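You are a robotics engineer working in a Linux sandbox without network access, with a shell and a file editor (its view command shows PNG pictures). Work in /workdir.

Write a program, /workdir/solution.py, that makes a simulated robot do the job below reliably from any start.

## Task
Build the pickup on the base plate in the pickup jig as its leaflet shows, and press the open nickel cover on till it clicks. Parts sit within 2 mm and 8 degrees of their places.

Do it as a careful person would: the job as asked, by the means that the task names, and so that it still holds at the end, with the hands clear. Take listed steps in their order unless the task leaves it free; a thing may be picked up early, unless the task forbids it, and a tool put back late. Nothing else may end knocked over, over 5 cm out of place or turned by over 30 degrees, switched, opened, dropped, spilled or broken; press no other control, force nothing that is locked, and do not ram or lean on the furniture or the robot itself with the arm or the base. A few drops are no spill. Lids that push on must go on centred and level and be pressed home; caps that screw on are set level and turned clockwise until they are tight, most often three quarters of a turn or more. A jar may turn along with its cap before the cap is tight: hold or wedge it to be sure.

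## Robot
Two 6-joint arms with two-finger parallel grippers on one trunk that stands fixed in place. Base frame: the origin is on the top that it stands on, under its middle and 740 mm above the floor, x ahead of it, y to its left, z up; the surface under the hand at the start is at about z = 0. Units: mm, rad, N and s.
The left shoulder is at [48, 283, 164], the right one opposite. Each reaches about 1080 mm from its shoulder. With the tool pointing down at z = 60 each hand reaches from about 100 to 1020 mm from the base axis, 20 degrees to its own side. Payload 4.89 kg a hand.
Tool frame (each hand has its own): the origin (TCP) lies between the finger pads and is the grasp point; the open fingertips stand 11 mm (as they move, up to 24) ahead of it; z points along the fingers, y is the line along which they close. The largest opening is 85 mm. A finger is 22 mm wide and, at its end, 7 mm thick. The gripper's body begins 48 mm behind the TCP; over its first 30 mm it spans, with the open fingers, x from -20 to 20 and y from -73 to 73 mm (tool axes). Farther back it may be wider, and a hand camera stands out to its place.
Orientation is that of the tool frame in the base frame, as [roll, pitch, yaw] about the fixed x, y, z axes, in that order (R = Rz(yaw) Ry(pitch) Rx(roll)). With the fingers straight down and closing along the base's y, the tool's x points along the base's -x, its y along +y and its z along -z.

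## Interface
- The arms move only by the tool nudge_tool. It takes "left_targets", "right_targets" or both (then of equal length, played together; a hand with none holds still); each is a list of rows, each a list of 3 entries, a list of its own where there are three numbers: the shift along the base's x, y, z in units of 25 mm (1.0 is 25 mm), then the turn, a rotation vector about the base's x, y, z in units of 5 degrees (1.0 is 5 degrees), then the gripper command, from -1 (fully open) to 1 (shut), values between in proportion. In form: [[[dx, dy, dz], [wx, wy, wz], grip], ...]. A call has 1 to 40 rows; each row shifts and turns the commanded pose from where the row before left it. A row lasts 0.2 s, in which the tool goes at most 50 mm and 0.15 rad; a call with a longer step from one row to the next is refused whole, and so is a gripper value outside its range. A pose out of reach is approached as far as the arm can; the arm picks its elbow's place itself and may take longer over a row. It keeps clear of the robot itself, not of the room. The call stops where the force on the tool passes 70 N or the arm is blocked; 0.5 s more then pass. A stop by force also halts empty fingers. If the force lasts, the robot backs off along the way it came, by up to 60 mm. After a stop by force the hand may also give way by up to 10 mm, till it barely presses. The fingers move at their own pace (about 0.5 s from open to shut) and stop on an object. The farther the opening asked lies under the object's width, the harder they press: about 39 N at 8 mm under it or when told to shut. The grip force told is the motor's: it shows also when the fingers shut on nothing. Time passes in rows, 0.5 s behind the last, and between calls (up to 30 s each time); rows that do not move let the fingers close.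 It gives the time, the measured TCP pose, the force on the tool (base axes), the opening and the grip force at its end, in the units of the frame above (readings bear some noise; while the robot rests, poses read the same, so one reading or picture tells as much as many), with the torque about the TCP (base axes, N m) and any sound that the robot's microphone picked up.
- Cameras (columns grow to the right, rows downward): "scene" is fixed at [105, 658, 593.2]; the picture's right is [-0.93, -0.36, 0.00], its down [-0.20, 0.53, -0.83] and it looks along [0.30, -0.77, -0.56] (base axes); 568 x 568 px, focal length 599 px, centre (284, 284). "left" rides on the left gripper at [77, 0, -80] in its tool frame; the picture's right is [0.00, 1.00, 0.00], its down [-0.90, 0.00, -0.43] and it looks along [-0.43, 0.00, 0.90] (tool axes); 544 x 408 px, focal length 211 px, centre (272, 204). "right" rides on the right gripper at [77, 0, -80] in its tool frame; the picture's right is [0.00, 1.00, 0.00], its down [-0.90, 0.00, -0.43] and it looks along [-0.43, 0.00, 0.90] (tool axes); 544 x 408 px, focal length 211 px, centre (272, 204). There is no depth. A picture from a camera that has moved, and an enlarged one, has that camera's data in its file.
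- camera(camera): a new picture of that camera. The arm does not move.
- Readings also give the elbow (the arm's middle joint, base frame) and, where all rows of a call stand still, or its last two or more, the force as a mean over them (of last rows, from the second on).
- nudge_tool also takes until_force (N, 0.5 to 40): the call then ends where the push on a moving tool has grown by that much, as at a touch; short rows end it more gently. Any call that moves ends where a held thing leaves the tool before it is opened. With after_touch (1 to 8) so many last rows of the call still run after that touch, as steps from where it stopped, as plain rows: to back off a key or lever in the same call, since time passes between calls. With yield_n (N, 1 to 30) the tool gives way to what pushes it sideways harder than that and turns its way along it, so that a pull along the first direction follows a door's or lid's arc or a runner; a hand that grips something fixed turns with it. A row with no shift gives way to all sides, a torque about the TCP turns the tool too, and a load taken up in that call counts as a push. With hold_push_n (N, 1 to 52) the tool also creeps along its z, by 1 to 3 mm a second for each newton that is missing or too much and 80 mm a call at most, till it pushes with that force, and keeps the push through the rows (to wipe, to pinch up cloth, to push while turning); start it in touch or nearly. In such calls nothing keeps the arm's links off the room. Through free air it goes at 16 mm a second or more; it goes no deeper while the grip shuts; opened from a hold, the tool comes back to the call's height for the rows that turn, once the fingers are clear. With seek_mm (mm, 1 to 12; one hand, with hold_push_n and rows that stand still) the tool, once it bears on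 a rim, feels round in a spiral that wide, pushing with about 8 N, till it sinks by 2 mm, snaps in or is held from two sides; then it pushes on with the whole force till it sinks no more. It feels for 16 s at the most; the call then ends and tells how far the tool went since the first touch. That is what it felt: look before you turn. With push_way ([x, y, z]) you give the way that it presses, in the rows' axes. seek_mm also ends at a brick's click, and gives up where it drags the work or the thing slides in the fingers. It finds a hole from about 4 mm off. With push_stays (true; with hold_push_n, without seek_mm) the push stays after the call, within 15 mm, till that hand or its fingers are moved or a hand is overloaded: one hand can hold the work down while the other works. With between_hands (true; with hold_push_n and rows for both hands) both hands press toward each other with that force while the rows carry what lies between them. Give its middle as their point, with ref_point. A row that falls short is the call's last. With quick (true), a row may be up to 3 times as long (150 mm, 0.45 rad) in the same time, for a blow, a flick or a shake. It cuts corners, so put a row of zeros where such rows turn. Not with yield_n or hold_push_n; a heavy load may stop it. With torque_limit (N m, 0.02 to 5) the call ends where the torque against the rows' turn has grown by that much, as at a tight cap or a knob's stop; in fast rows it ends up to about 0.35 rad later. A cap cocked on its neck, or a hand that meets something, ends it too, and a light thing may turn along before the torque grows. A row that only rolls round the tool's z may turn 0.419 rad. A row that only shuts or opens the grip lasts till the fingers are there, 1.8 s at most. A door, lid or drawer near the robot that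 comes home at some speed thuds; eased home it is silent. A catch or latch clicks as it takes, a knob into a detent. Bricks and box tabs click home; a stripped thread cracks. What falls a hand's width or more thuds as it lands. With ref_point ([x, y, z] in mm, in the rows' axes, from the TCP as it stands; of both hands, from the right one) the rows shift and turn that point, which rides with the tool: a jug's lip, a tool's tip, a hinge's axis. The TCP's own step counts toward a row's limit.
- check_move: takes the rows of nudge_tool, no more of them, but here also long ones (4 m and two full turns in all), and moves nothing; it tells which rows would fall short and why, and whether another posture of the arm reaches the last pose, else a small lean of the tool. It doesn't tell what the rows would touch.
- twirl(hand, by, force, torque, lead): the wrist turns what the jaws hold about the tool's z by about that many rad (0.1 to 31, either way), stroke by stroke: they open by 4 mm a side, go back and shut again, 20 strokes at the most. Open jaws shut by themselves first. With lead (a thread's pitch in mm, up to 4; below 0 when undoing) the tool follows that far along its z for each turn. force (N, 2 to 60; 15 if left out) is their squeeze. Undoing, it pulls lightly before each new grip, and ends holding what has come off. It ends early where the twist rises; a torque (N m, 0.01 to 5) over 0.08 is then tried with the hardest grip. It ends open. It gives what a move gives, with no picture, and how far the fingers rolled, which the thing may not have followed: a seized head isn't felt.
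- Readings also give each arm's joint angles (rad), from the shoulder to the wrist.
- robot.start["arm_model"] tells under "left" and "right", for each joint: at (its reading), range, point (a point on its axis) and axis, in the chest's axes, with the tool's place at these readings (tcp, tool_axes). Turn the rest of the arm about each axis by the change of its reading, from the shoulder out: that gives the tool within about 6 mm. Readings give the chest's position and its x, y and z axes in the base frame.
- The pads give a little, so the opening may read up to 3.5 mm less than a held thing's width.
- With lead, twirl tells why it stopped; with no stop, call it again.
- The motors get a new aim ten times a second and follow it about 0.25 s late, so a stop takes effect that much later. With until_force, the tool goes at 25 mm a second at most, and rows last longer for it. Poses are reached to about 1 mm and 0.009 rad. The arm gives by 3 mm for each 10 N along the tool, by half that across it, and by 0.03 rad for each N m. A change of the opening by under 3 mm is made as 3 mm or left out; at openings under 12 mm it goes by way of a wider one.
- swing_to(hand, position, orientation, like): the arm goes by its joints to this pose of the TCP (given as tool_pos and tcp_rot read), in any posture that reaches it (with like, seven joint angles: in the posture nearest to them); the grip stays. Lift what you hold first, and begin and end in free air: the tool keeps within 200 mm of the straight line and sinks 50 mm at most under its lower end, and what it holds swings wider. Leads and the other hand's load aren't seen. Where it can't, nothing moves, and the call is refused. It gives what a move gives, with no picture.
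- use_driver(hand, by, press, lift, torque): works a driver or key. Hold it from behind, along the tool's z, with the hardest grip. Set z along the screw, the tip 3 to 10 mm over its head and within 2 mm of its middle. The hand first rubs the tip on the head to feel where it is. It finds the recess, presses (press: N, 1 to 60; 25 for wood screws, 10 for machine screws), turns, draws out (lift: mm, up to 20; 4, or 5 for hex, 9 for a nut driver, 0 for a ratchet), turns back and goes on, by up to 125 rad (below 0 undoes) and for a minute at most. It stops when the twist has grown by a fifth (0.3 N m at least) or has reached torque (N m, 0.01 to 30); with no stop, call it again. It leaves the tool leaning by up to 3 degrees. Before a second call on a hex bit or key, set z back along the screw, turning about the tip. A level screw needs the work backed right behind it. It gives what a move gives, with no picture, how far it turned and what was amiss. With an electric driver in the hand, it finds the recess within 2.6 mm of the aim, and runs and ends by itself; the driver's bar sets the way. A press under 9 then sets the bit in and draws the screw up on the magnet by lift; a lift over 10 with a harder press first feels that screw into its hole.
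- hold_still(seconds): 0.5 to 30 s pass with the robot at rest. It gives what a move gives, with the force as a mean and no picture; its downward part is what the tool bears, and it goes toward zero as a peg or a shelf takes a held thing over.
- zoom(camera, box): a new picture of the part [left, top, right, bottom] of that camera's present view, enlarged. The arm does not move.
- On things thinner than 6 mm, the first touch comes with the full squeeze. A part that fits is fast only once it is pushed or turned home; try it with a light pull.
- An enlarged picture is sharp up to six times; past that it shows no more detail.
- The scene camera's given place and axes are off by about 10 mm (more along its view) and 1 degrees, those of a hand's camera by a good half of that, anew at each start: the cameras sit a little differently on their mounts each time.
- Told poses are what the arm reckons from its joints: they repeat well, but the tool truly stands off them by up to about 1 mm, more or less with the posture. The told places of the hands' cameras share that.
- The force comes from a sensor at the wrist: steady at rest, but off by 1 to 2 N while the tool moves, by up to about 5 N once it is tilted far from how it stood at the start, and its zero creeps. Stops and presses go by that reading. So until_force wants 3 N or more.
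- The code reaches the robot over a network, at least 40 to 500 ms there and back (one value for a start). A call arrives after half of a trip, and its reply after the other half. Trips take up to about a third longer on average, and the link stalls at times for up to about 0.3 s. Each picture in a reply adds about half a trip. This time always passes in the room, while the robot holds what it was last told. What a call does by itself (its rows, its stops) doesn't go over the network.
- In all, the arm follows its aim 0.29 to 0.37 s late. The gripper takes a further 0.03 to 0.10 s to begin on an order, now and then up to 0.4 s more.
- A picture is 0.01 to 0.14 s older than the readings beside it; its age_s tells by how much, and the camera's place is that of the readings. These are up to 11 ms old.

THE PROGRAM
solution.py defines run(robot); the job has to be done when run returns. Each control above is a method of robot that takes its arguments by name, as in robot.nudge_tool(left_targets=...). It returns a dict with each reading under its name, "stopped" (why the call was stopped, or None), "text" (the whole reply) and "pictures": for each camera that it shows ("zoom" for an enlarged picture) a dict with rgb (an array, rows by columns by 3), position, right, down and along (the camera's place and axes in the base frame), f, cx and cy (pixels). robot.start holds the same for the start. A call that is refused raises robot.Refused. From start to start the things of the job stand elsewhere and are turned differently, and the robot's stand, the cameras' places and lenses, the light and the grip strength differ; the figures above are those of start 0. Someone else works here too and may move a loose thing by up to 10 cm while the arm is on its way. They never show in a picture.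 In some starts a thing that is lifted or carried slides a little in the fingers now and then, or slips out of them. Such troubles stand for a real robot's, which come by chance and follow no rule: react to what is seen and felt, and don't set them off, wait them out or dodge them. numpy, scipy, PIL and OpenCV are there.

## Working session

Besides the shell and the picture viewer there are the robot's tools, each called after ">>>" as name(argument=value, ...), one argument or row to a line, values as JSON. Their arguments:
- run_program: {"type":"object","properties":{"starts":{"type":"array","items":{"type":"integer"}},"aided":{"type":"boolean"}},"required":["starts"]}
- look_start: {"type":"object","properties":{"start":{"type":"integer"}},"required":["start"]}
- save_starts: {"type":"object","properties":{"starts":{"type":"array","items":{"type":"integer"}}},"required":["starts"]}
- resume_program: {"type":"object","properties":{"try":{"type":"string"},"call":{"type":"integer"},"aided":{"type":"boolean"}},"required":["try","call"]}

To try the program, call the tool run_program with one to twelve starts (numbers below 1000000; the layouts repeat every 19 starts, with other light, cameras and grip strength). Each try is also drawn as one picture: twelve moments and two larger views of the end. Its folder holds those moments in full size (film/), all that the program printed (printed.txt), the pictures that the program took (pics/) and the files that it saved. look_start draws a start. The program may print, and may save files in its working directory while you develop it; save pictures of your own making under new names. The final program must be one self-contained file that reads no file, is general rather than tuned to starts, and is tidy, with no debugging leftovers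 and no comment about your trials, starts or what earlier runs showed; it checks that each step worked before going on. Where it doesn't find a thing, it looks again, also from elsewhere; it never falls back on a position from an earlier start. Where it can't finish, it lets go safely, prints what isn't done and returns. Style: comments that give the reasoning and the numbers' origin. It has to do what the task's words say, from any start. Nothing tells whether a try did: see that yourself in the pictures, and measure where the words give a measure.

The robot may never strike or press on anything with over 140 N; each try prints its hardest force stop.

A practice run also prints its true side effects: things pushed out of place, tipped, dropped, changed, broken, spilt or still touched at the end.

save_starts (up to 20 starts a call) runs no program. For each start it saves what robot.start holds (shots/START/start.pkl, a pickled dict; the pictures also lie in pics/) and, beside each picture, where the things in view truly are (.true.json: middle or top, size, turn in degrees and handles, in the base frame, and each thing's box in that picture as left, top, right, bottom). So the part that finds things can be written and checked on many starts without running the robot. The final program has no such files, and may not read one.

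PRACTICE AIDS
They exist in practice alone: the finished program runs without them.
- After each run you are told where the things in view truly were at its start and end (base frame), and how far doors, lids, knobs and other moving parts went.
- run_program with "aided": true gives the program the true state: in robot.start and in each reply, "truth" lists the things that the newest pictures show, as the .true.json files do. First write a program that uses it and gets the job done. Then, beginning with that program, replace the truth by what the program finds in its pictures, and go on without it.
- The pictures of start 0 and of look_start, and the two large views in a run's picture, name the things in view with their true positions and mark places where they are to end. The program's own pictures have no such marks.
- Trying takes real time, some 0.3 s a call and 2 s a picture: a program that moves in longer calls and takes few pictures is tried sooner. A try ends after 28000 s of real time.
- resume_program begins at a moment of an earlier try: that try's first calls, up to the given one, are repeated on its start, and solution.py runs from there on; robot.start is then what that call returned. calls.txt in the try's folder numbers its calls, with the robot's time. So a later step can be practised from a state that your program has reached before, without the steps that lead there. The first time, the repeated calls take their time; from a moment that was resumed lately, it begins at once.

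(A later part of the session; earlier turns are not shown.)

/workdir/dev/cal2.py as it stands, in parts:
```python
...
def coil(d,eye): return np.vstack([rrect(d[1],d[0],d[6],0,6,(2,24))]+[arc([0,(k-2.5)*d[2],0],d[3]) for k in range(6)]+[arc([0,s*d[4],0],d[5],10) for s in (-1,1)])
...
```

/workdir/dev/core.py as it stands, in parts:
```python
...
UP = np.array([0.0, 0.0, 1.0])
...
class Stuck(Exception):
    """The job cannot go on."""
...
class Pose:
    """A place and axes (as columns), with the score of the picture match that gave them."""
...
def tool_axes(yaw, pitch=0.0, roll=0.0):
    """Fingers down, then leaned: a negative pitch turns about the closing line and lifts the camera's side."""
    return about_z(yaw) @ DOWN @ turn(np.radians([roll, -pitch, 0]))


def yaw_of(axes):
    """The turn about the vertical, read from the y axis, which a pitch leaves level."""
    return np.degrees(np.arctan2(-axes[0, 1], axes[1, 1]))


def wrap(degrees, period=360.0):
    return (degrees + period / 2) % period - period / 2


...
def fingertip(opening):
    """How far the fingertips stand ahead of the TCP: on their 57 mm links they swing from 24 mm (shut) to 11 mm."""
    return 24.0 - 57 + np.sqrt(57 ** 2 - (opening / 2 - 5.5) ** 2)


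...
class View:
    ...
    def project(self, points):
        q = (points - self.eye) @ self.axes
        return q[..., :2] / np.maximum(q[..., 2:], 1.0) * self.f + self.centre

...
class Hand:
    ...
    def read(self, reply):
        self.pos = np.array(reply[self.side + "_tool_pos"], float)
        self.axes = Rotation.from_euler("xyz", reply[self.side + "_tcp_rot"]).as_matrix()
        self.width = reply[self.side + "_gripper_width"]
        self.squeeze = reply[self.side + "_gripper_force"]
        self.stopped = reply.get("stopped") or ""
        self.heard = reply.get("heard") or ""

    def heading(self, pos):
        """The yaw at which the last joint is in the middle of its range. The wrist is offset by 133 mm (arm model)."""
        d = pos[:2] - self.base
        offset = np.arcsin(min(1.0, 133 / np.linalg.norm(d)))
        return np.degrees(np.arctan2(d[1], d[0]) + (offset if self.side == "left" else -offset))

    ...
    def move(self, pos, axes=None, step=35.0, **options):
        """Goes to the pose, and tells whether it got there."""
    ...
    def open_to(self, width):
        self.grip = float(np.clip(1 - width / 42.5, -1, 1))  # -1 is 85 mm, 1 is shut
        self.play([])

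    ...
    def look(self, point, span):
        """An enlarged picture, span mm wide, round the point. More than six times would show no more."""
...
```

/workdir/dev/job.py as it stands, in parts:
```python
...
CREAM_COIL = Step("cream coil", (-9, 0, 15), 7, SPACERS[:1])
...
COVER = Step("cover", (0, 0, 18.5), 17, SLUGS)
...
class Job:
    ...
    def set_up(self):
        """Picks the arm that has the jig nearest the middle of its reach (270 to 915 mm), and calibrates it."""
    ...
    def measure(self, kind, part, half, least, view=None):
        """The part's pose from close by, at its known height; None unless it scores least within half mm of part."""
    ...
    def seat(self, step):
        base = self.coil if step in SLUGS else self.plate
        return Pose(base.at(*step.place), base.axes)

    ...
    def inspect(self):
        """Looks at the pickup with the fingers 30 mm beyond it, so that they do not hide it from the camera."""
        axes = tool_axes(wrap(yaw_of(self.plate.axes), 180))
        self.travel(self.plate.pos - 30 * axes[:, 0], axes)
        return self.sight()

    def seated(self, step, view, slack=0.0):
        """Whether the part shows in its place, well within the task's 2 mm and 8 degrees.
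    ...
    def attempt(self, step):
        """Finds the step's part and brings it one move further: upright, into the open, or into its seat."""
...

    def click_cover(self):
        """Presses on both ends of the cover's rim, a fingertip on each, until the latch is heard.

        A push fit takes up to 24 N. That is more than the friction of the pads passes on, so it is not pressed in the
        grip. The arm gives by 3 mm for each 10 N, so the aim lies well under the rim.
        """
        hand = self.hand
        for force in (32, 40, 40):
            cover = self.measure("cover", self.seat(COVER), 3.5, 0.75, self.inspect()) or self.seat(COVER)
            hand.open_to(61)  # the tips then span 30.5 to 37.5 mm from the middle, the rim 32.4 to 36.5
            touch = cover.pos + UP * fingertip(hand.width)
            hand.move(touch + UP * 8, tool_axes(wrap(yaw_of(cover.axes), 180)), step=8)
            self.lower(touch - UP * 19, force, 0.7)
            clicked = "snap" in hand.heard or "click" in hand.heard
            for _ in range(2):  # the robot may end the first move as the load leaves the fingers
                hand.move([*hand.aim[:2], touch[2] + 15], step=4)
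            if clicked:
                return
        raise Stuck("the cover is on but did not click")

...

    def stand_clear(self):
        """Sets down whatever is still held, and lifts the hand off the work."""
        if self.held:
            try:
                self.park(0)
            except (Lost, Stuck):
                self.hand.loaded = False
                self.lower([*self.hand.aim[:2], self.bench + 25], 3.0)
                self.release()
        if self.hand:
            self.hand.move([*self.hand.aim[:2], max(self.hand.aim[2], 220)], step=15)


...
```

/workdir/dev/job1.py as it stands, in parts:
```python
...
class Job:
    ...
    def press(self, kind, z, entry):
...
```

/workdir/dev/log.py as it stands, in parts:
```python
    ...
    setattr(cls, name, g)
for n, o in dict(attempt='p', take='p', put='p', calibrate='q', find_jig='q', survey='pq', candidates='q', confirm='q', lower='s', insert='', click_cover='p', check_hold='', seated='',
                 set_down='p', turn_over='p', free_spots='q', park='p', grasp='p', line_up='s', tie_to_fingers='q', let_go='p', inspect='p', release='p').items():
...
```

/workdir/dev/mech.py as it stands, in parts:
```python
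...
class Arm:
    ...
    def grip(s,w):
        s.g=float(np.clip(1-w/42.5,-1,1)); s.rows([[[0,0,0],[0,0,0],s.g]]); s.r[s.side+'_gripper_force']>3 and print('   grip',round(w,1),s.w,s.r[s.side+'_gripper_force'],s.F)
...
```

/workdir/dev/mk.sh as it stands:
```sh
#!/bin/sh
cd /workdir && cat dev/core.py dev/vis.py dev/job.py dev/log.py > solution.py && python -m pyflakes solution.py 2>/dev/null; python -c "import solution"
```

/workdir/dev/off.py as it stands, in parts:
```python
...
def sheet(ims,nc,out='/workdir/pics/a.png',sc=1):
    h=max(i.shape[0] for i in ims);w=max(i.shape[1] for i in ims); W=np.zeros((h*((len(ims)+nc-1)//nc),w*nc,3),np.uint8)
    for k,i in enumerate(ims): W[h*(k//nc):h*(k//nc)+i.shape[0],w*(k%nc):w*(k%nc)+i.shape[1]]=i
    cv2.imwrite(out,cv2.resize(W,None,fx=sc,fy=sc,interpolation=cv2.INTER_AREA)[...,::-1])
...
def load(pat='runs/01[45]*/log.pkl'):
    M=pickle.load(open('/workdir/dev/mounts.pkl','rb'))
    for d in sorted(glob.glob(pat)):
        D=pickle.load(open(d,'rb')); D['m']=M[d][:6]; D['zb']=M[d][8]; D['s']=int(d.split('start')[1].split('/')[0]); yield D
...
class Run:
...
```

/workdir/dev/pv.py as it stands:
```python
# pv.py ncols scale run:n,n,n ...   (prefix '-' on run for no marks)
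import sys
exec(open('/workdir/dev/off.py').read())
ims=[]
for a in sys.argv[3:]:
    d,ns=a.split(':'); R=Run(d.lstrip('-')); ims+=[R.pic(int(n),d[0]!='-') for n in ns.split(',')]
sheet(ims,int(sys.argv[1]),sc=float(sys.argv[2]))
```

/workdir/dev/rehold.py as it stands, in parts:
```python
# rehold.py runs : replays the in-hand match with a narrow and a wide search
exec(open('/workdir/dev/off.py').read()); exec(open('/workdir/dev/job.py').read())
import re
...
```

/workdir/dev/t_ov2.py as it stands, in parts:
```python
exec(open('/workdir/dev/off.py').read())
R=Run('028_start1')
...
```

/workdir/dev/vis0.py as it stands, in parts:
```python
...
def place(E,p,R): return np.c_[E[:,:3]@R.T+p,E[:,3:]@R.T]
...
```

View /workdir/pics/a.png

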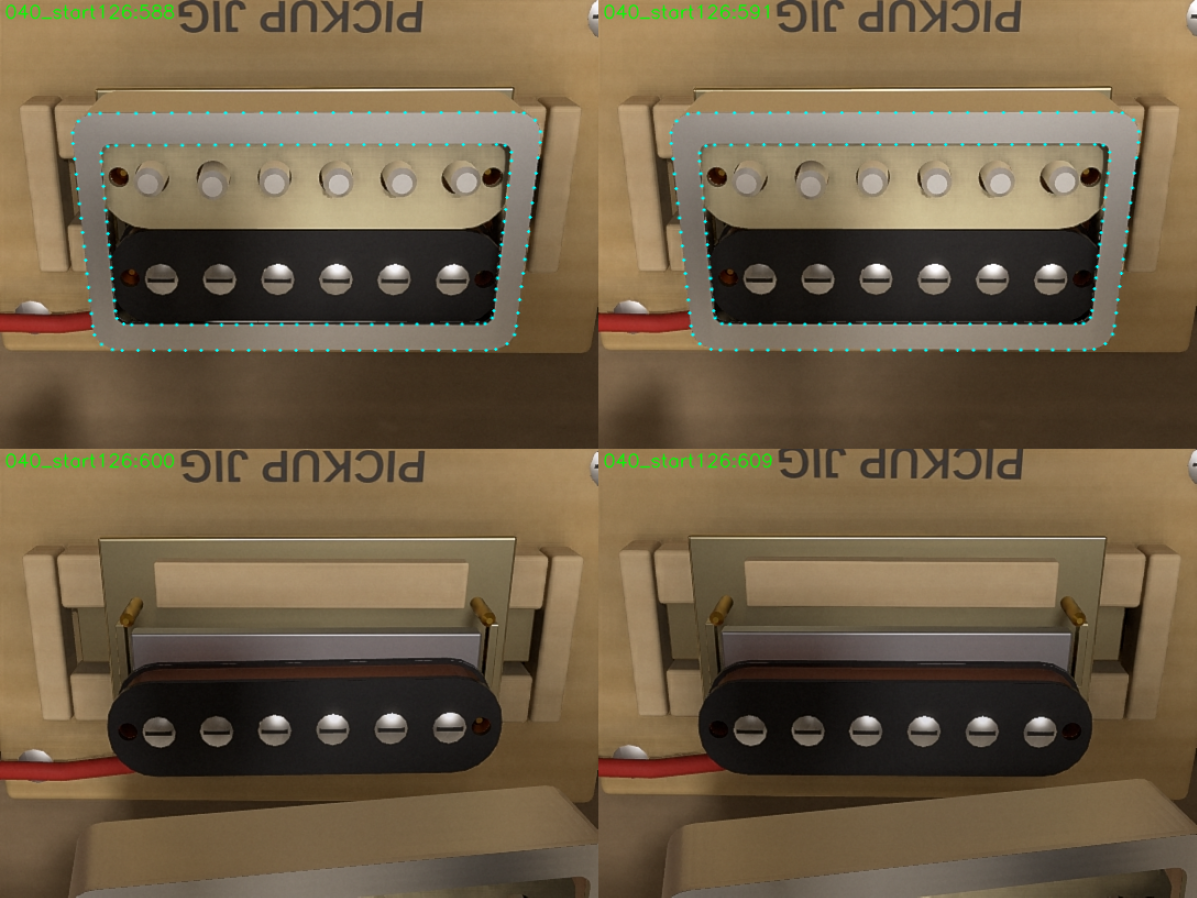

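```bash
cd /workdir
cat dev/res.py
```

```text
# res.py run call experiment.py [todo_index] : builds solution.py that restores the job's state and runs exp(job)
import sys,pickle,subprocess
import numpy as np
run,call,exp=sys.argv[1],int(sys.argv[2]),sys.argv[3]
ev=pickle.load(open('/workdir/runs/%s/ev.pkl'%run,'rb'))
S=[e for e in ev if e[0]=='state' and e[1]<=call]
if S: st=S[-1][2]
else:
    m=[e for e in ev if e[0]=='view' and e[1]<=call][-1][2]; p=[e for e in ev if e[0]=='fit' and e[2].startswith('plate')][-1]
    st=dict(side='left',mount=list(m['mount']),plate=(list(p[3]),p[4].tolist()),coil=None,held=None,todo=list(range(3,12)),wood=[140,110,80],grip=-1,last=None,lens=211.0)
if len(sys.argv)>4: st['todo']=list(range(int(sys.argv[4]),12))
head='''
STATE=%r
def _restore(s, robot):
    st=STATE; h=Hand.__new__(Hand); h.robot,h.side=robot,st['side']; h.base=np.array([60.,420 if h.side=='left' else -420])
    h.lens=dict(rgb=np.zeros((408,544,3)),f=st['lens']); h.mount=np.array(st['mount']); h.grip=st['grip']; h.loaded=False
    h.read(robot.hold_still(seconds=0.5)); h.aim,h.aim_axes=h.pos,h.axes
    P=lambda p: p and Pose(p[0],np.array(p[1]))
    s.hands=[h]; s.hand=h; s.plate,s.coil,s.held=P(st['plate']),P(st['coil']),P(st['held']); h.loaded=bool(s.held)
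    s.last_seen=st['last'] and np.array(st['last']); s.to_do=[STEPS[i] for i in st['todo']]; s.yard=None
    s.tiles,s.guesses,s.surveys,s.insertions=[],{},0,Counter(); s.bench=s.plate.pos[2]-PLATE_TOP; s.wood=np.array(st['wood']); ST['job']=s
Job.__init__=_restore; Job.set_up=lambda s: None; _build=Job.build
'''%(eval(repr(st).replace('np.float64','float').replace('np.float32','float')),)
src=''.join(open('/workdir/dev/'+f).read() for f in ('core.py','vis.py','job.py','log.py'))+head+open(exp).read()+'\nJob.build=exp\n'
open('/workdir/solution.py','w').write(src); compile(src,'s','exec')
```

```bash
cd /workdir; python - <<'E'
p='dev/job.py'; s=open(p).read()
a=s.index("    def click_cover("); b=s.index("    def stand_clear(")
s=s[:a]+'''    def assemble(self):
        """Works through the steps in the leaflet's order. One is done only when a picture shows its part in place."""
        attempts = Counter()
        while self.to_do:
            step = self.to_do[0]
            attempts[step] += 1
            if attempts[step] > 16:  # setting an overturned part upright and building it in takes four
                raise Stuck("the %s could not be put in its place" % step.kind)
            self.attempt(step)
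            view = self.inspect()
            while self.to_do and attempts[self.to_do[0]] and self.seated(self.to_do[0], view):
                self.last_seen = None
                if self.to_do.pop(0) == CREAM_COIL:
                    # With the large parts gone from the bench, a new survey shows the slugs that they hid.
                    self.coil, self.tiles = self.seat(CREAM_COIL), []

    def press(self, cover, force):
        """Presses the cover down with a fingertip on either side of its rim, and tells whether the latch was heard.

        A push fit takes up to 24 N, more than the friction of the pads passes on, so it is not pressed in the grip.
        Under that load the fingers give sideways by some mm. So they stand at 30 degrees across the 5 mm wide rim,
        which lets them neither slip off nor drop into the opening.
        """
        hand = self.hand
        hand.open_to(42)  # 3 mm clear of the slugs, which stand as high as the rim
        touch, ahead = cover.pos + UP * fingertip(hand.width), hand.heading(cover.pos)
        hand.move(touch + UP * 8, tool_axes(ahead + wrap(yaw_of(cover.axes) + 60 - ahead, 180)), step=8)
        self.lower(touch - UP * 19, force, 0.7)  # the arm gives by 3 mm for each 10 N, so the aim lies well under it
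        clicked = "snap" in hand.heard or "click" in hand.heard
        for _ in range(2):  # the robot may end the first move as the load leaves the fingers
            hand.move([*hand.aim[:2], touch[2] + 15], step=4)
        return clicked

    def build(self):
        self.set_up()
        for force in (32, 40, 40, 40):
            self.assemble()
            cover = self.measure("cover", self.seat(COVER), 3.5, 0.75, self.inspect())
            if not cover:
                self.to_do = [COVER]
            elif self.press(cover, force):
                return
        raise Stuck("the cover did not click")

'''+s[b:]
open(p,'w').write(s)
p='dev/log.py'; s=open(p).read()
s=s.replace("click_cover='p'","press='p'"); open(p,'w').write(s)
E
cat > dev/e_press.py <<'E'
def exp(job):
    job.to_do=[]; h=job.hand
    cover = job.measure("cover", job.seat(COVER), 3.5, 0.75, job.inspect())
    _l=job.lower
    def lower(pos,force,step):
        h.look(cover.pos,105)
        z=pos[2]+19
        for f in (5,):
            _l(pos,f,step); h.look(cover.pos,105)
        r=_l(pos,force,step); heard=h.heard; h.look(cover.pos,105); h.heard=heard
        return r
    job.lower=lower
    print('click',job.press(cover,32))
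    del job.lower
    job.inspect()
    print('again',job.press(cover,40))
    for d in ((2,0,0),(-2,0,0),(0,2,0),(0,-2,0)):
        job.inspect(); job.press(Pose(cover.pos+d,cover.axes),40)
    job.inspect()
E
awk 'length>120{print FILENAME": "FNR}' dev/job.py; python dev/res.py 040_start126 588 dev/e_press.py
```

```text
(no output)
```

>>> resume_program(
  try="040_start126",
  call=588,
)

```text
start 126: the program ran to its end; ended at 904 s after 63 calls; force stops 0; side effects: none; picture: runs/041_start126/film.png
truly, at the start (base frame, mm): bar magnet middle [312.0, 141.0, 16.0], turned -90.0 degrees; maple spacer middle [278.0, 150.0, 16.0], turned -90.0 degrees; maple spacer middle [341.0, 150.0, 16.0], turned -88.0 degrees; cream slug coil middle [230.0, 173.0, 6.0], turned 78.0 degrees; black screw coil middle [184.0, 65.0, 6.0], turned 148.0 degrees; pole slug middle [414.0, 32.0, 7.0], turned 62.0 degrees; pole slug middle [505.0, -160.0, 7.0], turned -142.0 degrees; open nickel cover middle [447.0, 182.0, 9.0], turned 115.0 degrees; pickup leaflet middle [629.0, 0.0, 133.0], turned -90.0 degrees; brass tuner washer middle [400.0, 340.0, 15.0], turned -90.0 degrees; brass tuner washer middle [400.0, 380.0, 15.0], turned -90.0 degrees; brass tuner washer middle [400.0, 420.0, 15.0], turned -90.0 degrees; ukulele tuner middle [319.0, 318.0, 21.0], turned -90.0 degrees; white bone nut middle [465.0, 475.0, 5.0], turned -90.0 degrees; brass tuner washer middle [400.0, 460.0, 15.0], turned -90.0 degrees; ukulele tuner middle [319.0, 368.0, 21.0], turned -90.0 degrees
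truly, at the end (base frame, mm): cream slug coil middle [326.0, -1.0, 35.0], turned 90.0 degrees; black screw coil middle [344.0, -1.0, 35.0], turned 90.0 degrees; pole slug middle [326.0, 4.0, 38.0], turned -28.0 degrees; pole slug middle [326.0, 14.0, 38.0], turned -14.0 degrees; pole slug middle [326.0, -26.0, 38.0], turned 70.0 degrees; pole slug middle [326.0, -16.0, 38.0], turned -19.0 degrees; pole slug middle [326.0, 24.0, 38.0], turned 100.0 degrees; pole slug middle [326.0, -6.0, 38.0], turned -141.0 degrees; open nickel cover middle [335.0, -1.0, 35.0], turned 90.0 degrees; pickup base plate middle [341.0, -14.0, 24.0], turned -90.0 degrees; pickup leaflet middle [629.0, 0.0, 133.0], turned -90.0 degrees; ukulele tuner middle [319.0, 318.0, 21.0], turned -90.0 degrees; brass tuner washer middle [400.0, 340.0, 15.0], turned -90.0 degrees; tuner nut middle [250.0, 318.0, 3.0], turned -90.0 degrees; cracked bridge middle [355.0, -350.0, 8.0], turned -90.0 degrees; ukulele tuner middle [319.0, 368.0, 21.0], turned -90.0 degrees
click True
again False
 calls 63 t 903.8 retries 0
```

```bash
cd /workdir; cut -c1-170 runs/041_start126/log.txt; python dev/pv.py 2 1.0 041_start126:7,9,11,17
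```

```text
   0 begin
   1 > inspect [] t=766
   4 inspect  -> V4
   4 match cover d[-0.30 0.90 0.00] s0.95 fit P(334.85 1.33 44.24 y-0.2 t0.0 s0.92)
   4 > press [P(334.85 1.33 44.24 y-0.2 t0.0 s0.92) 32] t=767
   5  open_to [42] -> None at [365.10 -0.40 94.80] F [-0.10 0.10 0.30] w 41.6 q 0.1 
   8  lower [[334.85 1.33 47.15] 5 0.70] -> 19.05 at [334.20 1.60 66.20] F [0.10 -0.70 1.80] w 41.6 q 0.2 STOP
  10   !! snap stopped in row 24 (left hand): the force on the tool changed by as much as was asked; the commanded pose now lies on the row's line, as far along as the to
  10  lower [[334.85 1.33 47.15] 32 0.70] -> 17.35 at [335.00 0.50 64.50] F [-1.20 0.60 4.30] w 41.6 q 0.4 STOP
  13 press  -> True
  13 > inspect [] t=786
  17 inspect  -> V17
  17 > press [P(334.85 1.33 44.24 y-0.2 t0.0 s0.92) 40] t=791
  18  open_to [42] -> None at [365.20 0.10 95.10] F [-0.50 -0.40 0.40] w 41.6 q 0.0 
  20  lower [[334.85 1.33 47.15] 40 0.70] -> 17.55 at [335.40 0.00 64.70] F [-1.50 1.00 4.20] w 42.0 q 0.5 STOP
  22 press  -> False
  22 > inspect [] t=808
  26 inspect  -> V26
  26 > press [P(336.85 1.33 44.24 y-0.2 t0.0 s0.00) 40] t=813
  27  open_to [42] -> None at [365.90 -0.10 94.60] F [-0.30 0.00 0.60] w 41.6 q 0.1 
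  29  lower [[336.85 1.33 47.15] 40 0.70] -> 17.55 at [337.80 1.00 64.70] F [-1.40 0.90 4.10] w 42.0 q 0.1 STOP
  31 press  -> False
  31 > inspect [] t=829
  35 inspect  -> V35
  35 > press [P(332.85 1.33 44.24 y-0.2 t0.0 s0.00) 40] t=835
  36  open_to [42] -> None at [364.40 0.00 94.90] F [-0.40 -0.10 0.30] w 41.6 q 0.1 
  38  lower [[332.85 1.33 47.15] 40 0.70] -> 17.55 at [332.70 1.00 64.70] F [-0.90 0.90 4.00] w 42.0 q 0.1 STOP
  40 press  -> False
  40 > inspect [] t=852
  44 inspect  -> V44
  44 > press [P(334.85 3.33 44.24 y-0.2 t0.0 s0.00) 40] t=857
  45  open_to [42] -> None at [364.90 -0.70 94.30] F [-0.10 0.20 0.50] w 41.6 q 0.1 
  47  lower [[334.85 3.33 47.15] 40 0.70] -> 17.45 at [335.00 1.90 64.60] F [-1.10 1.00 4.10] w 42.0 q 0.4 STOP
  49 press  -> False
  49 > inspect [] t=873
  53 inspect  -> V53
  53 > press [P(334.85 -0.67 44.24 y-0.2 t0.0 s0.00) 40] t=879
  54  open_to [42] -> None at [364.70 1.00 94.50] F [-0.30 -0.40 0.20] w 41.6 q 0.1 
  56  lower [[334.85 -0.67 47.15] 40 0.70] -> 17.65 at [335.00 -1.30 64.80] F [-1.50 1.10 4.20] w 41.6 q 0.2 STOP
  58 press  -> False
  58 > inspect [] t=895
  62 inspect  -> V62
  63 END t=903 click True
again False
 mount [-3.37 -3.28 -3.76 -4.04 -3.44 -7.56] P(335.16 0.41 25.74 y-0.3 t0.0 s0.00)
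```

View /workdir/pics/a.png

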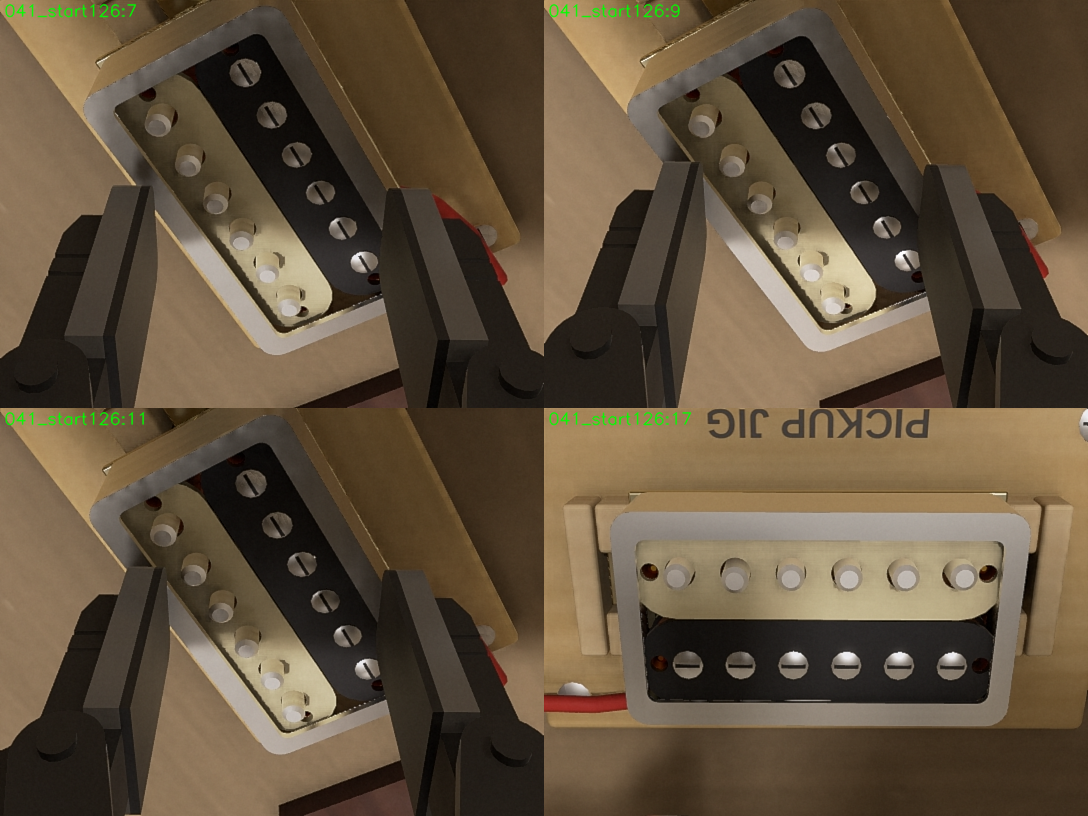

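```bash
cd /workdir; for r in 130 128 135; do echo == $r; awk '/attempt \[spacer/{p=1} /attempt \[cream/{p=0} p' runs/040_start$r/log.txt | grep -E "attempt|match (spacer|plate|magnet)|seated|line_up|lower|insert" | cut -c1-150 | tail -48; done
```

```text
== 130
  92 > attempt [spacer(-12.6, 0)] t=127
 101    match spacer d[2.10 -0.60 0.00] s0.99 fit P(278.87 149.31 18.03 y0.4 t0.0 s0.97)
 102    lower [[288.87 149.37 47.02]] -> 0.38 at [289.20 148.50 47.40] F [0.10 0.50 0.00] w 62.8 q 0.0 
 103    match spacer d[-0.30 0.30 0.00] s0.97 fit P(278.45 149.57 18.03 y0.4 t0.0 s0.68)
 105    lower [[288.45 149.64 33.62]] -> 0.38 at [288.50 149.40 34.00] F [0.10 0.00 0.80] w 62.8 q 0.1 
 111    match spacer d[-1.20 0.30 0.00] s0.86 fit P(351.00 0.95 79.37 y-179.8 t0.2 s0.77)
 113    match spacer d[0.00 0.30 0.00] s0.95 fit P(350.97 1.29 57.12 y179.8 t0.2 s0.87)
 114   match plate d[-0.30 0.30 0.00] s0.88 fit P(333.79 -0.05 26.03 y0.2 t0.0 s0.90)
 119   line_up [spacer(-12.6, 0)] -> None at [311.30 -0.30 58.50] F [0.00 0.00 0.10] w 54.0 q 21.4 
 120    lower [[311.23 -0.21 43.30] 6 0.70] -> 2.80 at [311.40 -0.30 46.10] F [0.40 0.20 2.20] w 54.0 q 21.1 STOP
 120   insert [spacer 45.80] -> True
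 126  match plate d[0.00 -0.30 0.00] s0.88 fit P(333.73 -0.45 26.03 y0.5 t0.0 s0.92)
 126  match spacer d[-0.30 0.30 0.00] s0.99 fit P(320.85 -0.23 30.03 y0.8 t0.0 s1.00)
 126 seated [spacer(-12.6, 0) V126] -> True
 126 > attempt [spacer(12.6, 0)] t=184
 135    match spacer d[0.00 0.00 0.00] s0.99 fit P(360.70 150.15 18.03 y0.2 t0.0 s1.00)
 136    lower [[370.70 150.18 47.02]] -> 0.28 at [370.50 149.90 47.30] F [-0.30 0.30 0.40] w 63.2 q 0.1 
 137    match spacer d[0.00 -0.30 0.00] s0.99 fit P(360.78 149.99 18.03 y0.2 t0.0 s1.00)
 139    lower [[370.78 150.03 33.62]] -> -0.22 at [370.90 149.80 33.40] F [0.00 0.40 0.00] w 63.2 q 0.1 
 145    match spacer d[-0.30 0.00 0.00] s0.85 fit P(375.21 -0.28 79.64 y1.0 t0.5 s0.85)
 147    match spacer d[-0.30 -0.60 0.00] s0.88 fit P(375.91 -0.78 57.31 y0.5 t0.5 s0.82)
 148   match plate d[0.00 -0.30 0.00] s0.87 fit P(333.74 -0.56 26.03 y0.5 t0.0 s0.91)
 153   line_up [spacer(12.6, 0)] -> None at [357.20 -0.20 58.10] F [0.00 -0.30 0.40] w 54.0 q 22.8 
 154    lower [[357.14 -0.64 42.91] 6 0.70] -> 4.29 at [357.50 -0.70 47.20] F [0.10 0.00 1.30] w 54.0 q 22.6 STOP
 154   insert [spacer 45.41] -> True
 160  match plate d[0.30 -0.30 0.00] s0.88 fit P(334.00 -0.94 26.03 y0.3 t0.0 s0.95)
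 160  match spacer d[0.90 0.60 0.00] s0.91 fit P(347.52 -0.36 30.03 y0.6 t0.0 s0.87)
 160 seated [spacer(12.6, 0) V160] -> True
 160 > attempt [black coil(9, 0)] t=227
 174    lower [[215.50 -100.54 36.67]] -> -0.07 at [215.00 -100.00 36.60] F [0.20 0.20 0.80] w 77.2 q 0.1 
 177    lower [[215.57 -100.91 18.87]] -> -0.07 at [215.40 -100.50 18.80] F [0.30 0.10 0.30] w 77.2 q 0.1 
 184   match plate d[0.00 0.00 0.00] s0.87 fit P(334.20 -0.93 26.03 y0.3 t0.0 s0.96)
 184    match magnet d[-0.30 -0.90 0.00] s0.92 fit P(334.20 -1.87 30.03 y0.8 t0.0 s0.83)
 184   seated [magnet(0, 0) V184 0.30] -> True
 184    match spacer d[-0.30 0.30 0.00] s0.99 fit P(321.33 -0.74 30.03 y0.5 t0.0 s0.88)
 184   seated [spacer(-12.6, 0) V184 0.30] -> True
 184    match spacer d[0.90 0.60 0.00] s0.98 fit P(347.76 -0.31 30.03 y0.6 t0.0 s0.98)
 184   seated [spacer(12.6, 0) V184 0.30] -> True
 187   match plate d[-0.60 0.00 0.00] s0.86 fit P(333.88 -0.83 26.03 y0.3 t0.0 s0.84)
 190   line_up [black coil(9, 0)] -> None at [343.50 -1.00 58.10] F [-0.30 0.10 -0.20] w 67.7 q 31.0 
 191    lower [[343.22 -0.92 46.53] 8 0.70] -> 2.47 at [343.60 -1.30 49.00] F [-0.30 0.20 4.90] w 67.7 q 31.2 
 191   insert [black coil 49.03] -> True
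 197  match plate's free half d[0.00 0.00 0.00] s0.89 fit P(333.96 -0.74 26.03 y0.3 t0.0 s0.98)
 197 seated [black coil(9, 0) V197] -> True
== 128
 189 > attempt [spacer(-12.6, 0)] t=271
 198    match spacer d[1.20 -0.30 0.00] s0.99 fit P(278.02 149.42 18.37 y0.2 t0.0 s1.00)
 199    lower [[288.02 149.45 47.36]] -> 0.04 at [287.30 148.60 47.40] F [0.80 0.50 0.40] w 63.2 q 0.1 
 200    match spacer d[-0.30 0.00 0.00] s0.98 fit P(277.78 149.54 18.37 y0.2 t0.0 s0.81)
 202    lower [[287.78 149.58 33.96]] -> -0.26 at [287.40 149.30 33.70] F [0.40 0.30 0.40] w 63.2 q 0.1 
 208    match spacer d[-1.20 -0.30 0.00] s0.60 fit P(351.83 -0.20 79.53 y178.2 t0.3 s0.92)
 210    match spacer d[0.00 0.30 0.00] s0.90 fit P(351.35 1.36 57.49 y179.8 t0.5 s0.91)
 211   match plate d[-0.30 0.00 0.00] s0.88 fit P(334.30 -0.29 26.37 y0.2 t0.0 s0.92)
 216   line_up [spacer(-12.6, 0)] -> None at [312.70 -0.60 58.30] F [0.90 0.50 0.30] w 54.0 q 12.9 
 217    lower [[312.78 -0.58 43.09] 6 0.70] -> 3.21 at [312.40 -0.70 46.30] F [0.30 0.30 1.90] w 54.0 q 12.8 STOP
 217   insert [spacer 45.59] -> True
 223  match plate d[0.00 0.00 0.00] s0.87 fit P(334.30 -0.21 26.37 y0.0 t0.0 s0.88)
 223  match spacer d[-0.90 -0.60 0.00] s0.99 fit P(320.77 -0.87 30.37 y2.1 t0.0 s1.00)
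 223 seated [spacer(-12.6, 0) V223] -> True
 223 > attempt [spacer(12.6, 0)] t=327
 232    match spacer d[0.30 0.60 0.00] s1.00 fit P(360.89 150.04 18.37 y0.1 t0.0 s1.00)
 233    lower [[370.89 150.06 47.36]] -> -0.06 at [370.40 150.30 47.30] F [0.60 -0.30 0.30] w 63.2 q 0.1 
 234    match spacer d[0.00 0.00 0.00] s0.99 fit P(360.77 149.96 18.37 y0.1 t0.0 s1.00)
 236    lower [[370.77 149.97 33.96]] -> 0.44 at [370.40 150.10 34.40] F [0.40 0.20 -0.20] w 63.2 q 0.2 
 242    match spacer d[0.00 -0.60 0.00] s0.96 fit P(377.11 -0.86 79.04 y0.4 t0.6 s0.98)
 244    match spacer d[0.00 0.00 0.00] s0.97 fit P(377.05 -0.54 57.27 y0.4 t0.6 s1.00)
 245   match plate d[0.00 0.00 0.00] s0.86 fit P(334.44 -0.18 26.37 y0.2 t0.0 s0.89)
 249   line_up [spacer(12.6, 0)] -> None at [356.10 0.30 59.70] F [0.20 -0.30 0.30] w 54.0 q 12.7 
 250    lower [[356.27 0.03 44.08] 6 0.70] -> 2.62 at [356.20 -0.60 46.70] F [0.60 0.10 2.00] w 54.0 q 12.2 STOP
 250   insert [spacer 46.58] -> True
 256  match plate d[-0.30 0.00 0.00] s0.88 fit P(334.26 -0.07 26.37 y-0.1 t0.0 s0.91)
 256  match spacer d[0.30 -0.90 0.00] s0.96 fit P(347.04 -0.99 30.37 y-0.2 t0.0 s0.98)
 256 seated [spacer(12.6, 0) V256] -> True
 256 > attempt [black coil(9, 0)] t=369
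 270    lower [[184.94 97.12 37.02]] -> 0.98 at [185.10 97.50 38.00] F [0.50 0.40 -0.10] w 77.3 q 0.1 
 273    lower [[185.08 97.22 19.22]] -> 0.58 at [185.40 97.20 19.80] F [0.50 0.80 0.50] w 77.3 q 0.0 
 280   match plate d[-0.30 -0.30 0.00] s0.88 fit P(334.12 -0.18 26.37 y-0.1 t0.0 s0.89)
 280    match magnet d[0.00 0.30 0.00] s0.94 fit P(334.21 0.09 30.37 y-0.1 t0.0 s0.80)
 280   seated [magnet(0, 0) V280 0.30] -> True
 280    match spacer d[-0.90 -0.60 0.00] s0.97 fit P(320.63 -0.73 30.37 y1.9 t0.0 s0.88)
 280   seated [spacer(-12.6, 0) V280 0.30] -> True
 280    match spacer d[0.30 -0.90 0.00] s0.99 fit P(346.91 -1.09 30.37 y-0.2 t0.0 s1.00)
 280   seated [spacer(12.6, 0) V280 0.30] -> True
 283   match plate d[-0.30 0.30 0.00] s0.88 fit P(334.00 0.09 26.37 y0.1 t0.0 s0.84)
 286   line_up [black coil(9, 0)] -> None at [344.00 0.10 59.30] F [0.60 0.30 0.40] w 67.6 q 25.6 
 287    lower [[343.94 0.11 47.38] 8 0.70] -> 2.72 at [344.40 -0.30 50.10] F [0.30 0.50 2.10] w 67.6 q 25.3 STOP
 287   insert [black coil 49.88] -> True
 293  match plate's free half d[0.00 -0.60 0.00] s0.89 fit P(334.24 -0.11 26.37 y-0.1 t0.0 s0.90)
 293 seated [black coil(9, 0) V293] -> True
== 135
 147    match spacer d[0.30 -0.60 0.00] s0.96 fit P(378.69 -1.00 57.99 y0.1 t0.5 s0.83)
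 148   match plate d[0.00 -0.60 0.00] s0.82 fit P(335.88 -0.18 26.56 y0.2 t0.0 s0.87)
 153   line_up [spacer(12.6, 0)] -> None at [357.90 -0.70 58.80] F [-0.20 0.40 0.30] w 54.0 q 14.7 
 154    lower [[358.04 -0.26 43.11] 6 0.70] -> 4.39 at [358.60 -0.50 47.50] F [-0.40 -0.10 2.10] w 54.0 q 15.7 STOP
 154   insert [spacer 45.61] -> True
 160  match plate d[0.00 1.20 0.00] s0.82 fit P(336.05 0.79 26.56 y0.4 t0.0 s0.93)
 160  match spacer d[-0.60 -1.80 0.00] s0.97 fit P(348.09 -0.88 30.56 y-1.3 t0.0 s1.00)
 160 seated [spacer(12.6, 0) V160] -> False
 160 > attempt [spacer(12.6, 0)] t=225
 175    match spacer d[0.00 0.60 0.00] s0.95 fit P(347.81 -0.70 31.21 y-1.6 t3.2 s0.85)
 176    lower [[360.30 -1.06 60.20]] -> -0.50 at [360.10 -1.70 59.70] F [-0.30 -0.20 0.00] w 63.3 q 0.2 
 177    match spacer d[0.00 0.00 0.00] s0.92 fit P(347.71 -0.82 31.21 y-1.7 t3.2 s0.81)
 179    lower [[360.20 -1.19 44.80]] -> -0.30 at [360.60 -1.40 44.50] F [-0.20 0.10 0.20] w 63.3 q 0.0 
 186    lower [[446.05 10.79 40.34]] -> -0.44 at [446.30 11.20 39.90] F [0.00 0.10 0.10] w 54.0 q 15.1 
 187    lower [[446.05 10.79 18.34] 3.00 0.80] -> 2.56 at [446.00 10.50 20.90] F [-0.10 0.00 1.10] w 54.0 q 14.9 STOP
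 193  match plate d[-0.60 -0.90 0.00] s0.84 fit P(335.68 -0.12 26.56 y0.5 t0.0 s0.89)
 193  match spacer d[-2.10 1.20 0.00] s0.41
 193 seated [spacer(12.6, 0) V193] -> False
 193 > attempt [spacer(12.6, 0)] t=272
 204    match spacer d[-0.30 0.60 0.00] s0.99 fit P(434.58 17.72 4.56 y-33.2 t0.0 s1.00)
 205    lower [[442.94 12.24 33.55]] -> 0.55 at [443.70 11.70 34.10] F [0.00 -0.10 0.30] w 62.5 q 0.1 
 206    match spacer d[0.30 0.00 0.00] s0.98 fit P(434.83 17.73 4.56 y-33.3 t0.0 s1.00)
 208    lower [[443.18 12.24 20.15]] -> 0.05 at [443.40 11.40 20.20] F [0.20 -0.10 0.60] w 62.5 q 0.0 
 214    match spacer d[0.30 0.00 0.00] s0.96 fit P(378.39 -0.43 78.20 y0.9 t0.1 s0.87)
 216    match spacer d[0.00 -0.30 0.00] s0.97 fit P(378.61 -0.46 57.51 y0.9 t0.1 s0.98)
 217   match plate d[0.00 0.30 0.00] s0.81 fit P(335.79 -0.04 26.56 y0.6 t0.0 s0.83)
 219   line_up [spacer(12.6, 0)] -> None at [358.50 0.20 60.20] F [-0.40 0.20 0.00] w 54.0 q 14.8 
 220    lower [[358.53 0.15 44.40] 6 0.70] -> 2.50 at [358.50 -0.00 46.90] F [0.10 0.10 0.90] w 54.0 q 15.0 STOP
 220   insert [spacer 46.90] -> True
 226  match plate d[-0.30 -0.30 0.00] s0.82 fit P(335.78 -0.14 26.56 y0.4 t0.0 s0.89)
 226  match spacer d[0.00 -0.30 0.00] s0.98 fit P(348.26 -0.40 30.56 y0.3 t0.0 s1.00)
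 226 seated [spacer(12.6, 0) V226] -> True
 226 > attempt [black coil(9, 0)] t=315
 240    lower [[179.23 -225.51 37.20]] -> 0.60 at [179.50 -225.70 37.80] F [0.10 0.00 0.40] w 77.3 q 0.1 
 243    lower [[179.41 -225.12 19.40]] -> -0.70 at [179.10 -225.70 18.70] F [-0.60 -0.30 0.50] w 77.3 q 0.2 
 250   match plate d[-0.30 -0.30 0.00] s0.85 fit P(335.65 -0.44 26.56 y0.5 t0.0 s0.90)
 250    match magnet d[0.00 0.90 0.00] s0.94 fit P(335.43 0.55 30.56 y0.4 t0.0 s0.93)
 250   seated [magnet(0, 0) V250 0.30] -> True
 250    match spacer d[-0.60 0.90 0.00] s0.91 fit P(322.66 0.50 30.56 y0.5 t0.0 s0.82)
 250   seated [spacer(-12.6, 0) V250 0.30] -> True
 250    match spacer d[0.00 -0.30 0.00] s0.99 fit P(348.17 -0.66 30.56 y0.2 t0.0 s1.00)
 250   seated [spacer(12.6, 0) V250 0.30] -> True
 253   match plate d[0.00 0.30 0.00] s0.83 fit P(335.71 -0.16 26.56 y0.4 t0.0 s0.88)
 257   line_up [black coil(9, 0)] -> None at [344.60 0.70 57.70] F [-0.10 0.00 0.20] w 67.7 q 25.3 
 258    lower [[344.65 0.35 46.39] 8 0.70] -> 3.11 at [345.00 0.50 49.50] F [-0.10 -0.40 2.20] w 67.7 q 26.1 STOP
 258   insert [black coil 48.89] -> True
 264  match plate's free half d[0.00 0.00 0.00] s0.88 fit P(335.86 -0.15 26.56 y0.4 t0.0 s0.94)
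 264 seated [black coil(9, 0) V264] -> True
```

```bash
cd /workdir; cat dev/st2.py; python dev/st2.py 038 039 040 | cut -c1-400
```

```text
# st2.py prefixes... : match offsets and scores in the seat checks of coils, slugs and cover
import sys,glob,re,numpy as np
res={}
for pre in sys.argv[1:]:
  for d in sorted(glob.glob('/workdir/runs/%s*'%pre)):
    try: L=open(d+'/log.txt').read().split('\n')
    except: continue
    for a,l in zip(L,L[1:]):
        m=re.search(r'seated \[(black coil|cream coil|cover|slug)\(.*\] -> (\w+)',l); q=re.search(r'd\[(\S+) (\S+) \S+\] s(\S+)',a)
        if m and q: res.setdefault((m[1],m[2]),[]).append((np.hypot(float(q[1]),float(q[2])),float(q[3]),d[-3:]))
for k,v in sorted(res.items()):
    print(k,len(v),'largest d',' '.join('%.1f(%.2f,%s)'%x for x in sorted(v)[::-1][:6]),'| scores',' '.join('%.2f'%s for s in sorted((x[1] for x in v),reverse=k[1]=='False')[:8]))
('black coil', 'False') 8 largest d 3.1(0.19,132) 3.0(0.17,115) 3.0(0.20,102) 2.8(0.20,134) 2.2(0.17,118) 1.9(0.22,114) | scores 0.22 0.21 0.20 0.20 0.20 0.19 0.17 0.17
('black coil', 'True') 36 largest d 0.8(0.95,102) 0.8(0.93,112) 0.7(0.95,115) 0.7(0.93,100) 0.6(0.95,101) 0.6(0.94,135) | scores 0.92 0.92 0.93 0.93 0.93 0.93 0.93 0.93
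('cover', 'False') 9 largest d 0.7(0.55,110) 0.7(0.50,113) 0.7(0.49,109) 0.4(0.53,111) 0.4(0.50,113) 0.4(0.50,113) | scores 0.55 0.53 0.50 0.50 0.50 0.50 0.49 0.49
('cover', 'True') 36 largest d 1.8(0.96,109) 1.1(0.94,126) 1.1(0.94,101) 0.9(0.94,124) 0.9(0.92,100) 0.8(0.93,115) | scores 0.92 0.92 0.93 0.93 0.93 0.93 0.94 0.94
('cream coil', 'False') 4 largest d 3.6(0.24,130) 3.2(0.32,119) 2.4(0.22,112) 1.9(0.24,113) | scores 0.32 0.24 0.24 0.22
('cream coil', 'True') 36 largest d 0.9(0.98,125) 0.9(0.98,123) 0.9(0.98,124) 0.9(0.98,108) 0.9(0.97,129) 0.9(0.96,116) | scores 0.96 0.96 0.96 0.97 0.97 0.97 0.98 0.98
('slug', 'False') 32 largest d 2.0(0.40,103) 1.6(0.46,122) 1.6(0.46,122) 1.6(0.45,122) 1.6(0.45,122) 1.5(0.42,122) | scores 0.59 0.56 0.55 0.54 0.54 0.53 0.53 0.53
('slug', 'True') 438 largest d 1.2(0.79,122) 1.2(0.78,134) 1.2(0.77,134) 1.0(0.88,119) 1.0(0.78,117) 1.0(0.81,106) | scores 0.60 0.61 0.61 0.63 0.63 0.63 0.64 0.64
```

```bash
cd /workdir; ls shots | head -3; f=$(ls shots/0/pics/*left*.true.json | head -1); python -c "
import json,sys
d=json.load(open('$f'))
d=d if isinstance(d,list) else d.get('things',d)
for t in d[:4]: print(t)
"; awk '/attempt \[cream/{p=1} /attempt \[slug/{p=0} p' runs/040_start130/log.txt | grep -E "attempt|match (spacer|plate|magnet|cream)|seated|line_up|lower|insert" | cut -c1-150 | tail -16;  awk '/attempt \[cover/{p=1} p' runs/040_start130/log.txt | grep -E "attempt|match (spacer|plate|magnet|cream|black|cover)|line_up|lower|insert" | cut -c1-150 | tail -16; ls runs/040_start130; cat runs/040_start130/printed.txt | head -5 | cut -c1-300
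```

```text
0
1
10
{'name': 'bar magnet', 'centre': [306.0, 158.0, 16.0], 'size': [62.0, 12.0, 4.0], 'yaw': -92.0, 'tilt': 0, 'foot_top_z': [14.0, 18.0], 'box': [188, 5, 231, 19]}
{'name': 'maple spacer', 'centre': [278.0, 150.0, 16.0], 'size': [54.0, 8.0, 4.0], 'yaw': -90.0, 'tilt': 0, 'foot_top_z': [14.0, 18.0]}
{'name': 'maple spacer', 'centre': [362.0, 150.0, 16.0], 'size': [54.0, 8.0, 4.0], 'yaw': -90.0, 'tilt': 0, 'foot_top_z': [14.0, 18.0], 'box': [191, 55, 226, 61]}
{'name': 'cream slug coil', 'centre': [454.0, -200.0, 6.0], 'size': [68.0, 18.0, 11.0], 'yaw': -1.0, 'tilt': 0, 'foot_top_z': [0.0, 11.0], 'box': [8, 99, 39, 139]}
 214 > attempt [cream coil(-9, 0)] t=309
 225    match cream coil d[0.00 0.00 0.00] s0.99 fit P(200.40 151.24 11.03 y-2.2 t0.0 s1.00)
 226    lower [[200.40 151.24 36.67]] -> 0.23 at [200.50 151.80 36.90] F [0.00 -0.20 0.20] w 77.6 q 0.2 
 227    match cream coil d[0.30 0.30 0.00] s0.99 fit P(200.70 151.43 11.03 y-2.2 t0.0 s0.98)
 229    lower [[200.70 151.43 18.87]] -> 0.53 at [200.40 151.40 19.40] F [-0.10 -0.10 0.20] w 77.6 q 0.0 
 235    match cream coil d[0.00 0.00 0.00] s0.96 fit P(354.74 -0.77 86.93 y0.1 t0.4 s0.95)
 236   match plate's free half d[0.00 0.00 0.00] s0.93 fit P(334.08 -0.81 26.03 y0.3 t0.0 s0.98)
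 236    match spacer d[-0.30 0.30 0.00] s0.98 fit P(321.21 -0.63 30.03 y0.6 t0.0 s0.88)
 236   seated [spacer(-12.6, 0) V236 0.30] -> True
 238    match cream coil d[-0.30 0.00 0.00] s0.94 fit P(354.57 -0.75 64.50 y0.1 t0.5 s0.94)
 239   match plate's free half d[0.00 0.00 0.00] s0.91 fit P(334.05 -0.95 26.03 y0.4 t0.0 s0.96)
 243   line_up [cream coil(-9, 0)] -> None at [325.50 -0.90 58.00] F [0.20 0.10 -0.20] w 67.7 q 29.6 
 244    lower [[325.62 -1.10 46.73] 8 0.70] -> 2.27 at [326.00 -1.10 49.00] F [-0.50 1.00 7.30] w 67.7 q 30.0 
 244   insert [cream coil 49.23] -> True
 250  match cream coil d[0.60 -0.60 0.00] s0.98 fit P(325.67 -1.52 41.03 y0.5 t0.0 s0.89)
 250 seated [cream coil(-9, 0) V250] -> True
 679    match cover d[0.60 -0.60 0.00] s0.99 fit P(437.13 57.83 17.13 y81.1 t0.0 s1.00)
 680    lower [[437.13 57.83 41.28]] -> 0.62 at [436.50 57.80 41.90] F [0.60 0.40 0.70] w 82.4 q 0.1 
 681    match cover d[0.00 0.00 0.00] s0.96 fit P(437.23 57.78 17.13 y81.0 t0.0 s0.97)
 683    lower [[437.23 57.78 20.28]] -> -0.18 at [436.60 57.70 20.10] F [0.70 0.20 0.90] w 82.4 q 0.1 
 689    match cover d[-0.30 0.00 0.00] s0.89 fit P(364.80 -1.42 91.96 y1.2 t0.5 s0.84)
 690   match cream coil d[-0.60 0.30 0.00] s0.76 fit P(325.45 -1.37 41.03 y0.5 t0.0 s0.62)
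 690   match black coil d[-0.30 0.00 0.00] s0.95 fit P(343.59 -1.48 41.03 y0.5 t0.0 s0.87)
 692    match cover d[0.30 0.00 0.00] s0.93 fit P(364.70 -1.45 78.47 y0.3 t0.3 s0.86)
 693   match cream coil d[0.30 0.30 0.00] s0.70 fit P(325.75 -1.40 41.03 y0.5 t0.0 s0.63)
 693   match black coil d[0.30 0.00 0.00] s0.96 fit P(343.89 -1.53 41.03 y0.4 t0.0 s0.87)
 698   line_up [cover(0, 0)] -> None at [334.50 -1.80 66.50] F [0.70 0.50 0.10] w 72.7 q 30.6 
 699    lower [[334.82 -1.37 44.96] 6 0.70] -> 2.64 at [334.80 -1.50 47.60] F [-0.80 1.10 5.70] w 72.7 q 31.0 
 699   insert [cover 47.46] -> True
 705  match cover d[-0.30 -0.30 0.00] s0.94 fit P(334.62 -1.49 44.53 y0.1 t0.0 s0.93)
 708  match cover d[-0.30 0.00 0.00] s0.94 fit P(334.61 -1.46 44.53 y0.1 t0.0 s0.92)
 711  lower [[334.61 -1.46 43.80] 32 0.70] -> 17.90 at [334.70 -2.70 61.70] F [-0.40 2.00 5.00] w 60.5 q 1.5 STOP
calls.txt
ev.pkl
film
film.png
log.txt
pics
printed.txt
solution.py
 calls 714 t 951.8 retries 3
```

View /workdir/start0/pics/000_right.png

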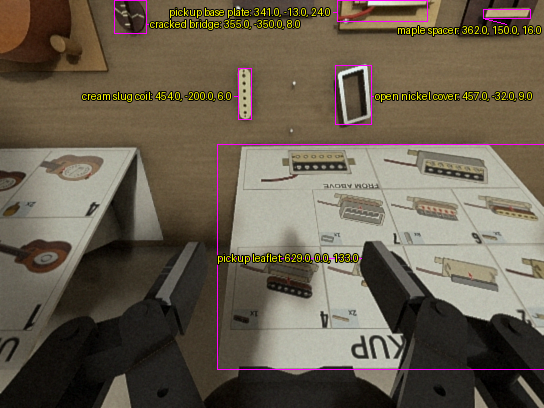

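```bash
cd /workdir; grep "inspect  ->" runs/040_start130/log.txt | awk '{print $1}' | tr '\n' ' '; python - <<'E'
exec(open('/workdir/dev/off.py').read())
import re
R=Run('040_start130')
ns=[int(l.split()[0]) for l in R.log if 'inspect  ->' in l]
ns=[n for n in ns if n>=197]
ims=[]
for n in ns:
    v=R.view(n)
    # unwarp at the spacer's near face, z=28
    g=np.stack(np.meshgrid(np.arange(310,326,0.125),np.arange(-40,40,0.125),[26.],indexing='ij'),-1)[:,:,0]
    p=v.project(g).astype(np.float32); im=cv2.remap(v.rgb,p[...,0],p[...,1],cv2.INTER_CUBIC).copy()
    cv2.putText(im,str(n),(4,16),0,.55,(0,255,0),1,cv2.LINE_AA); ims.append(im)
sheet(ims,2)
E
```

```text
92 126 160 197 214 250 299 329 359 392 425 480 609 636 670 705 708 
```

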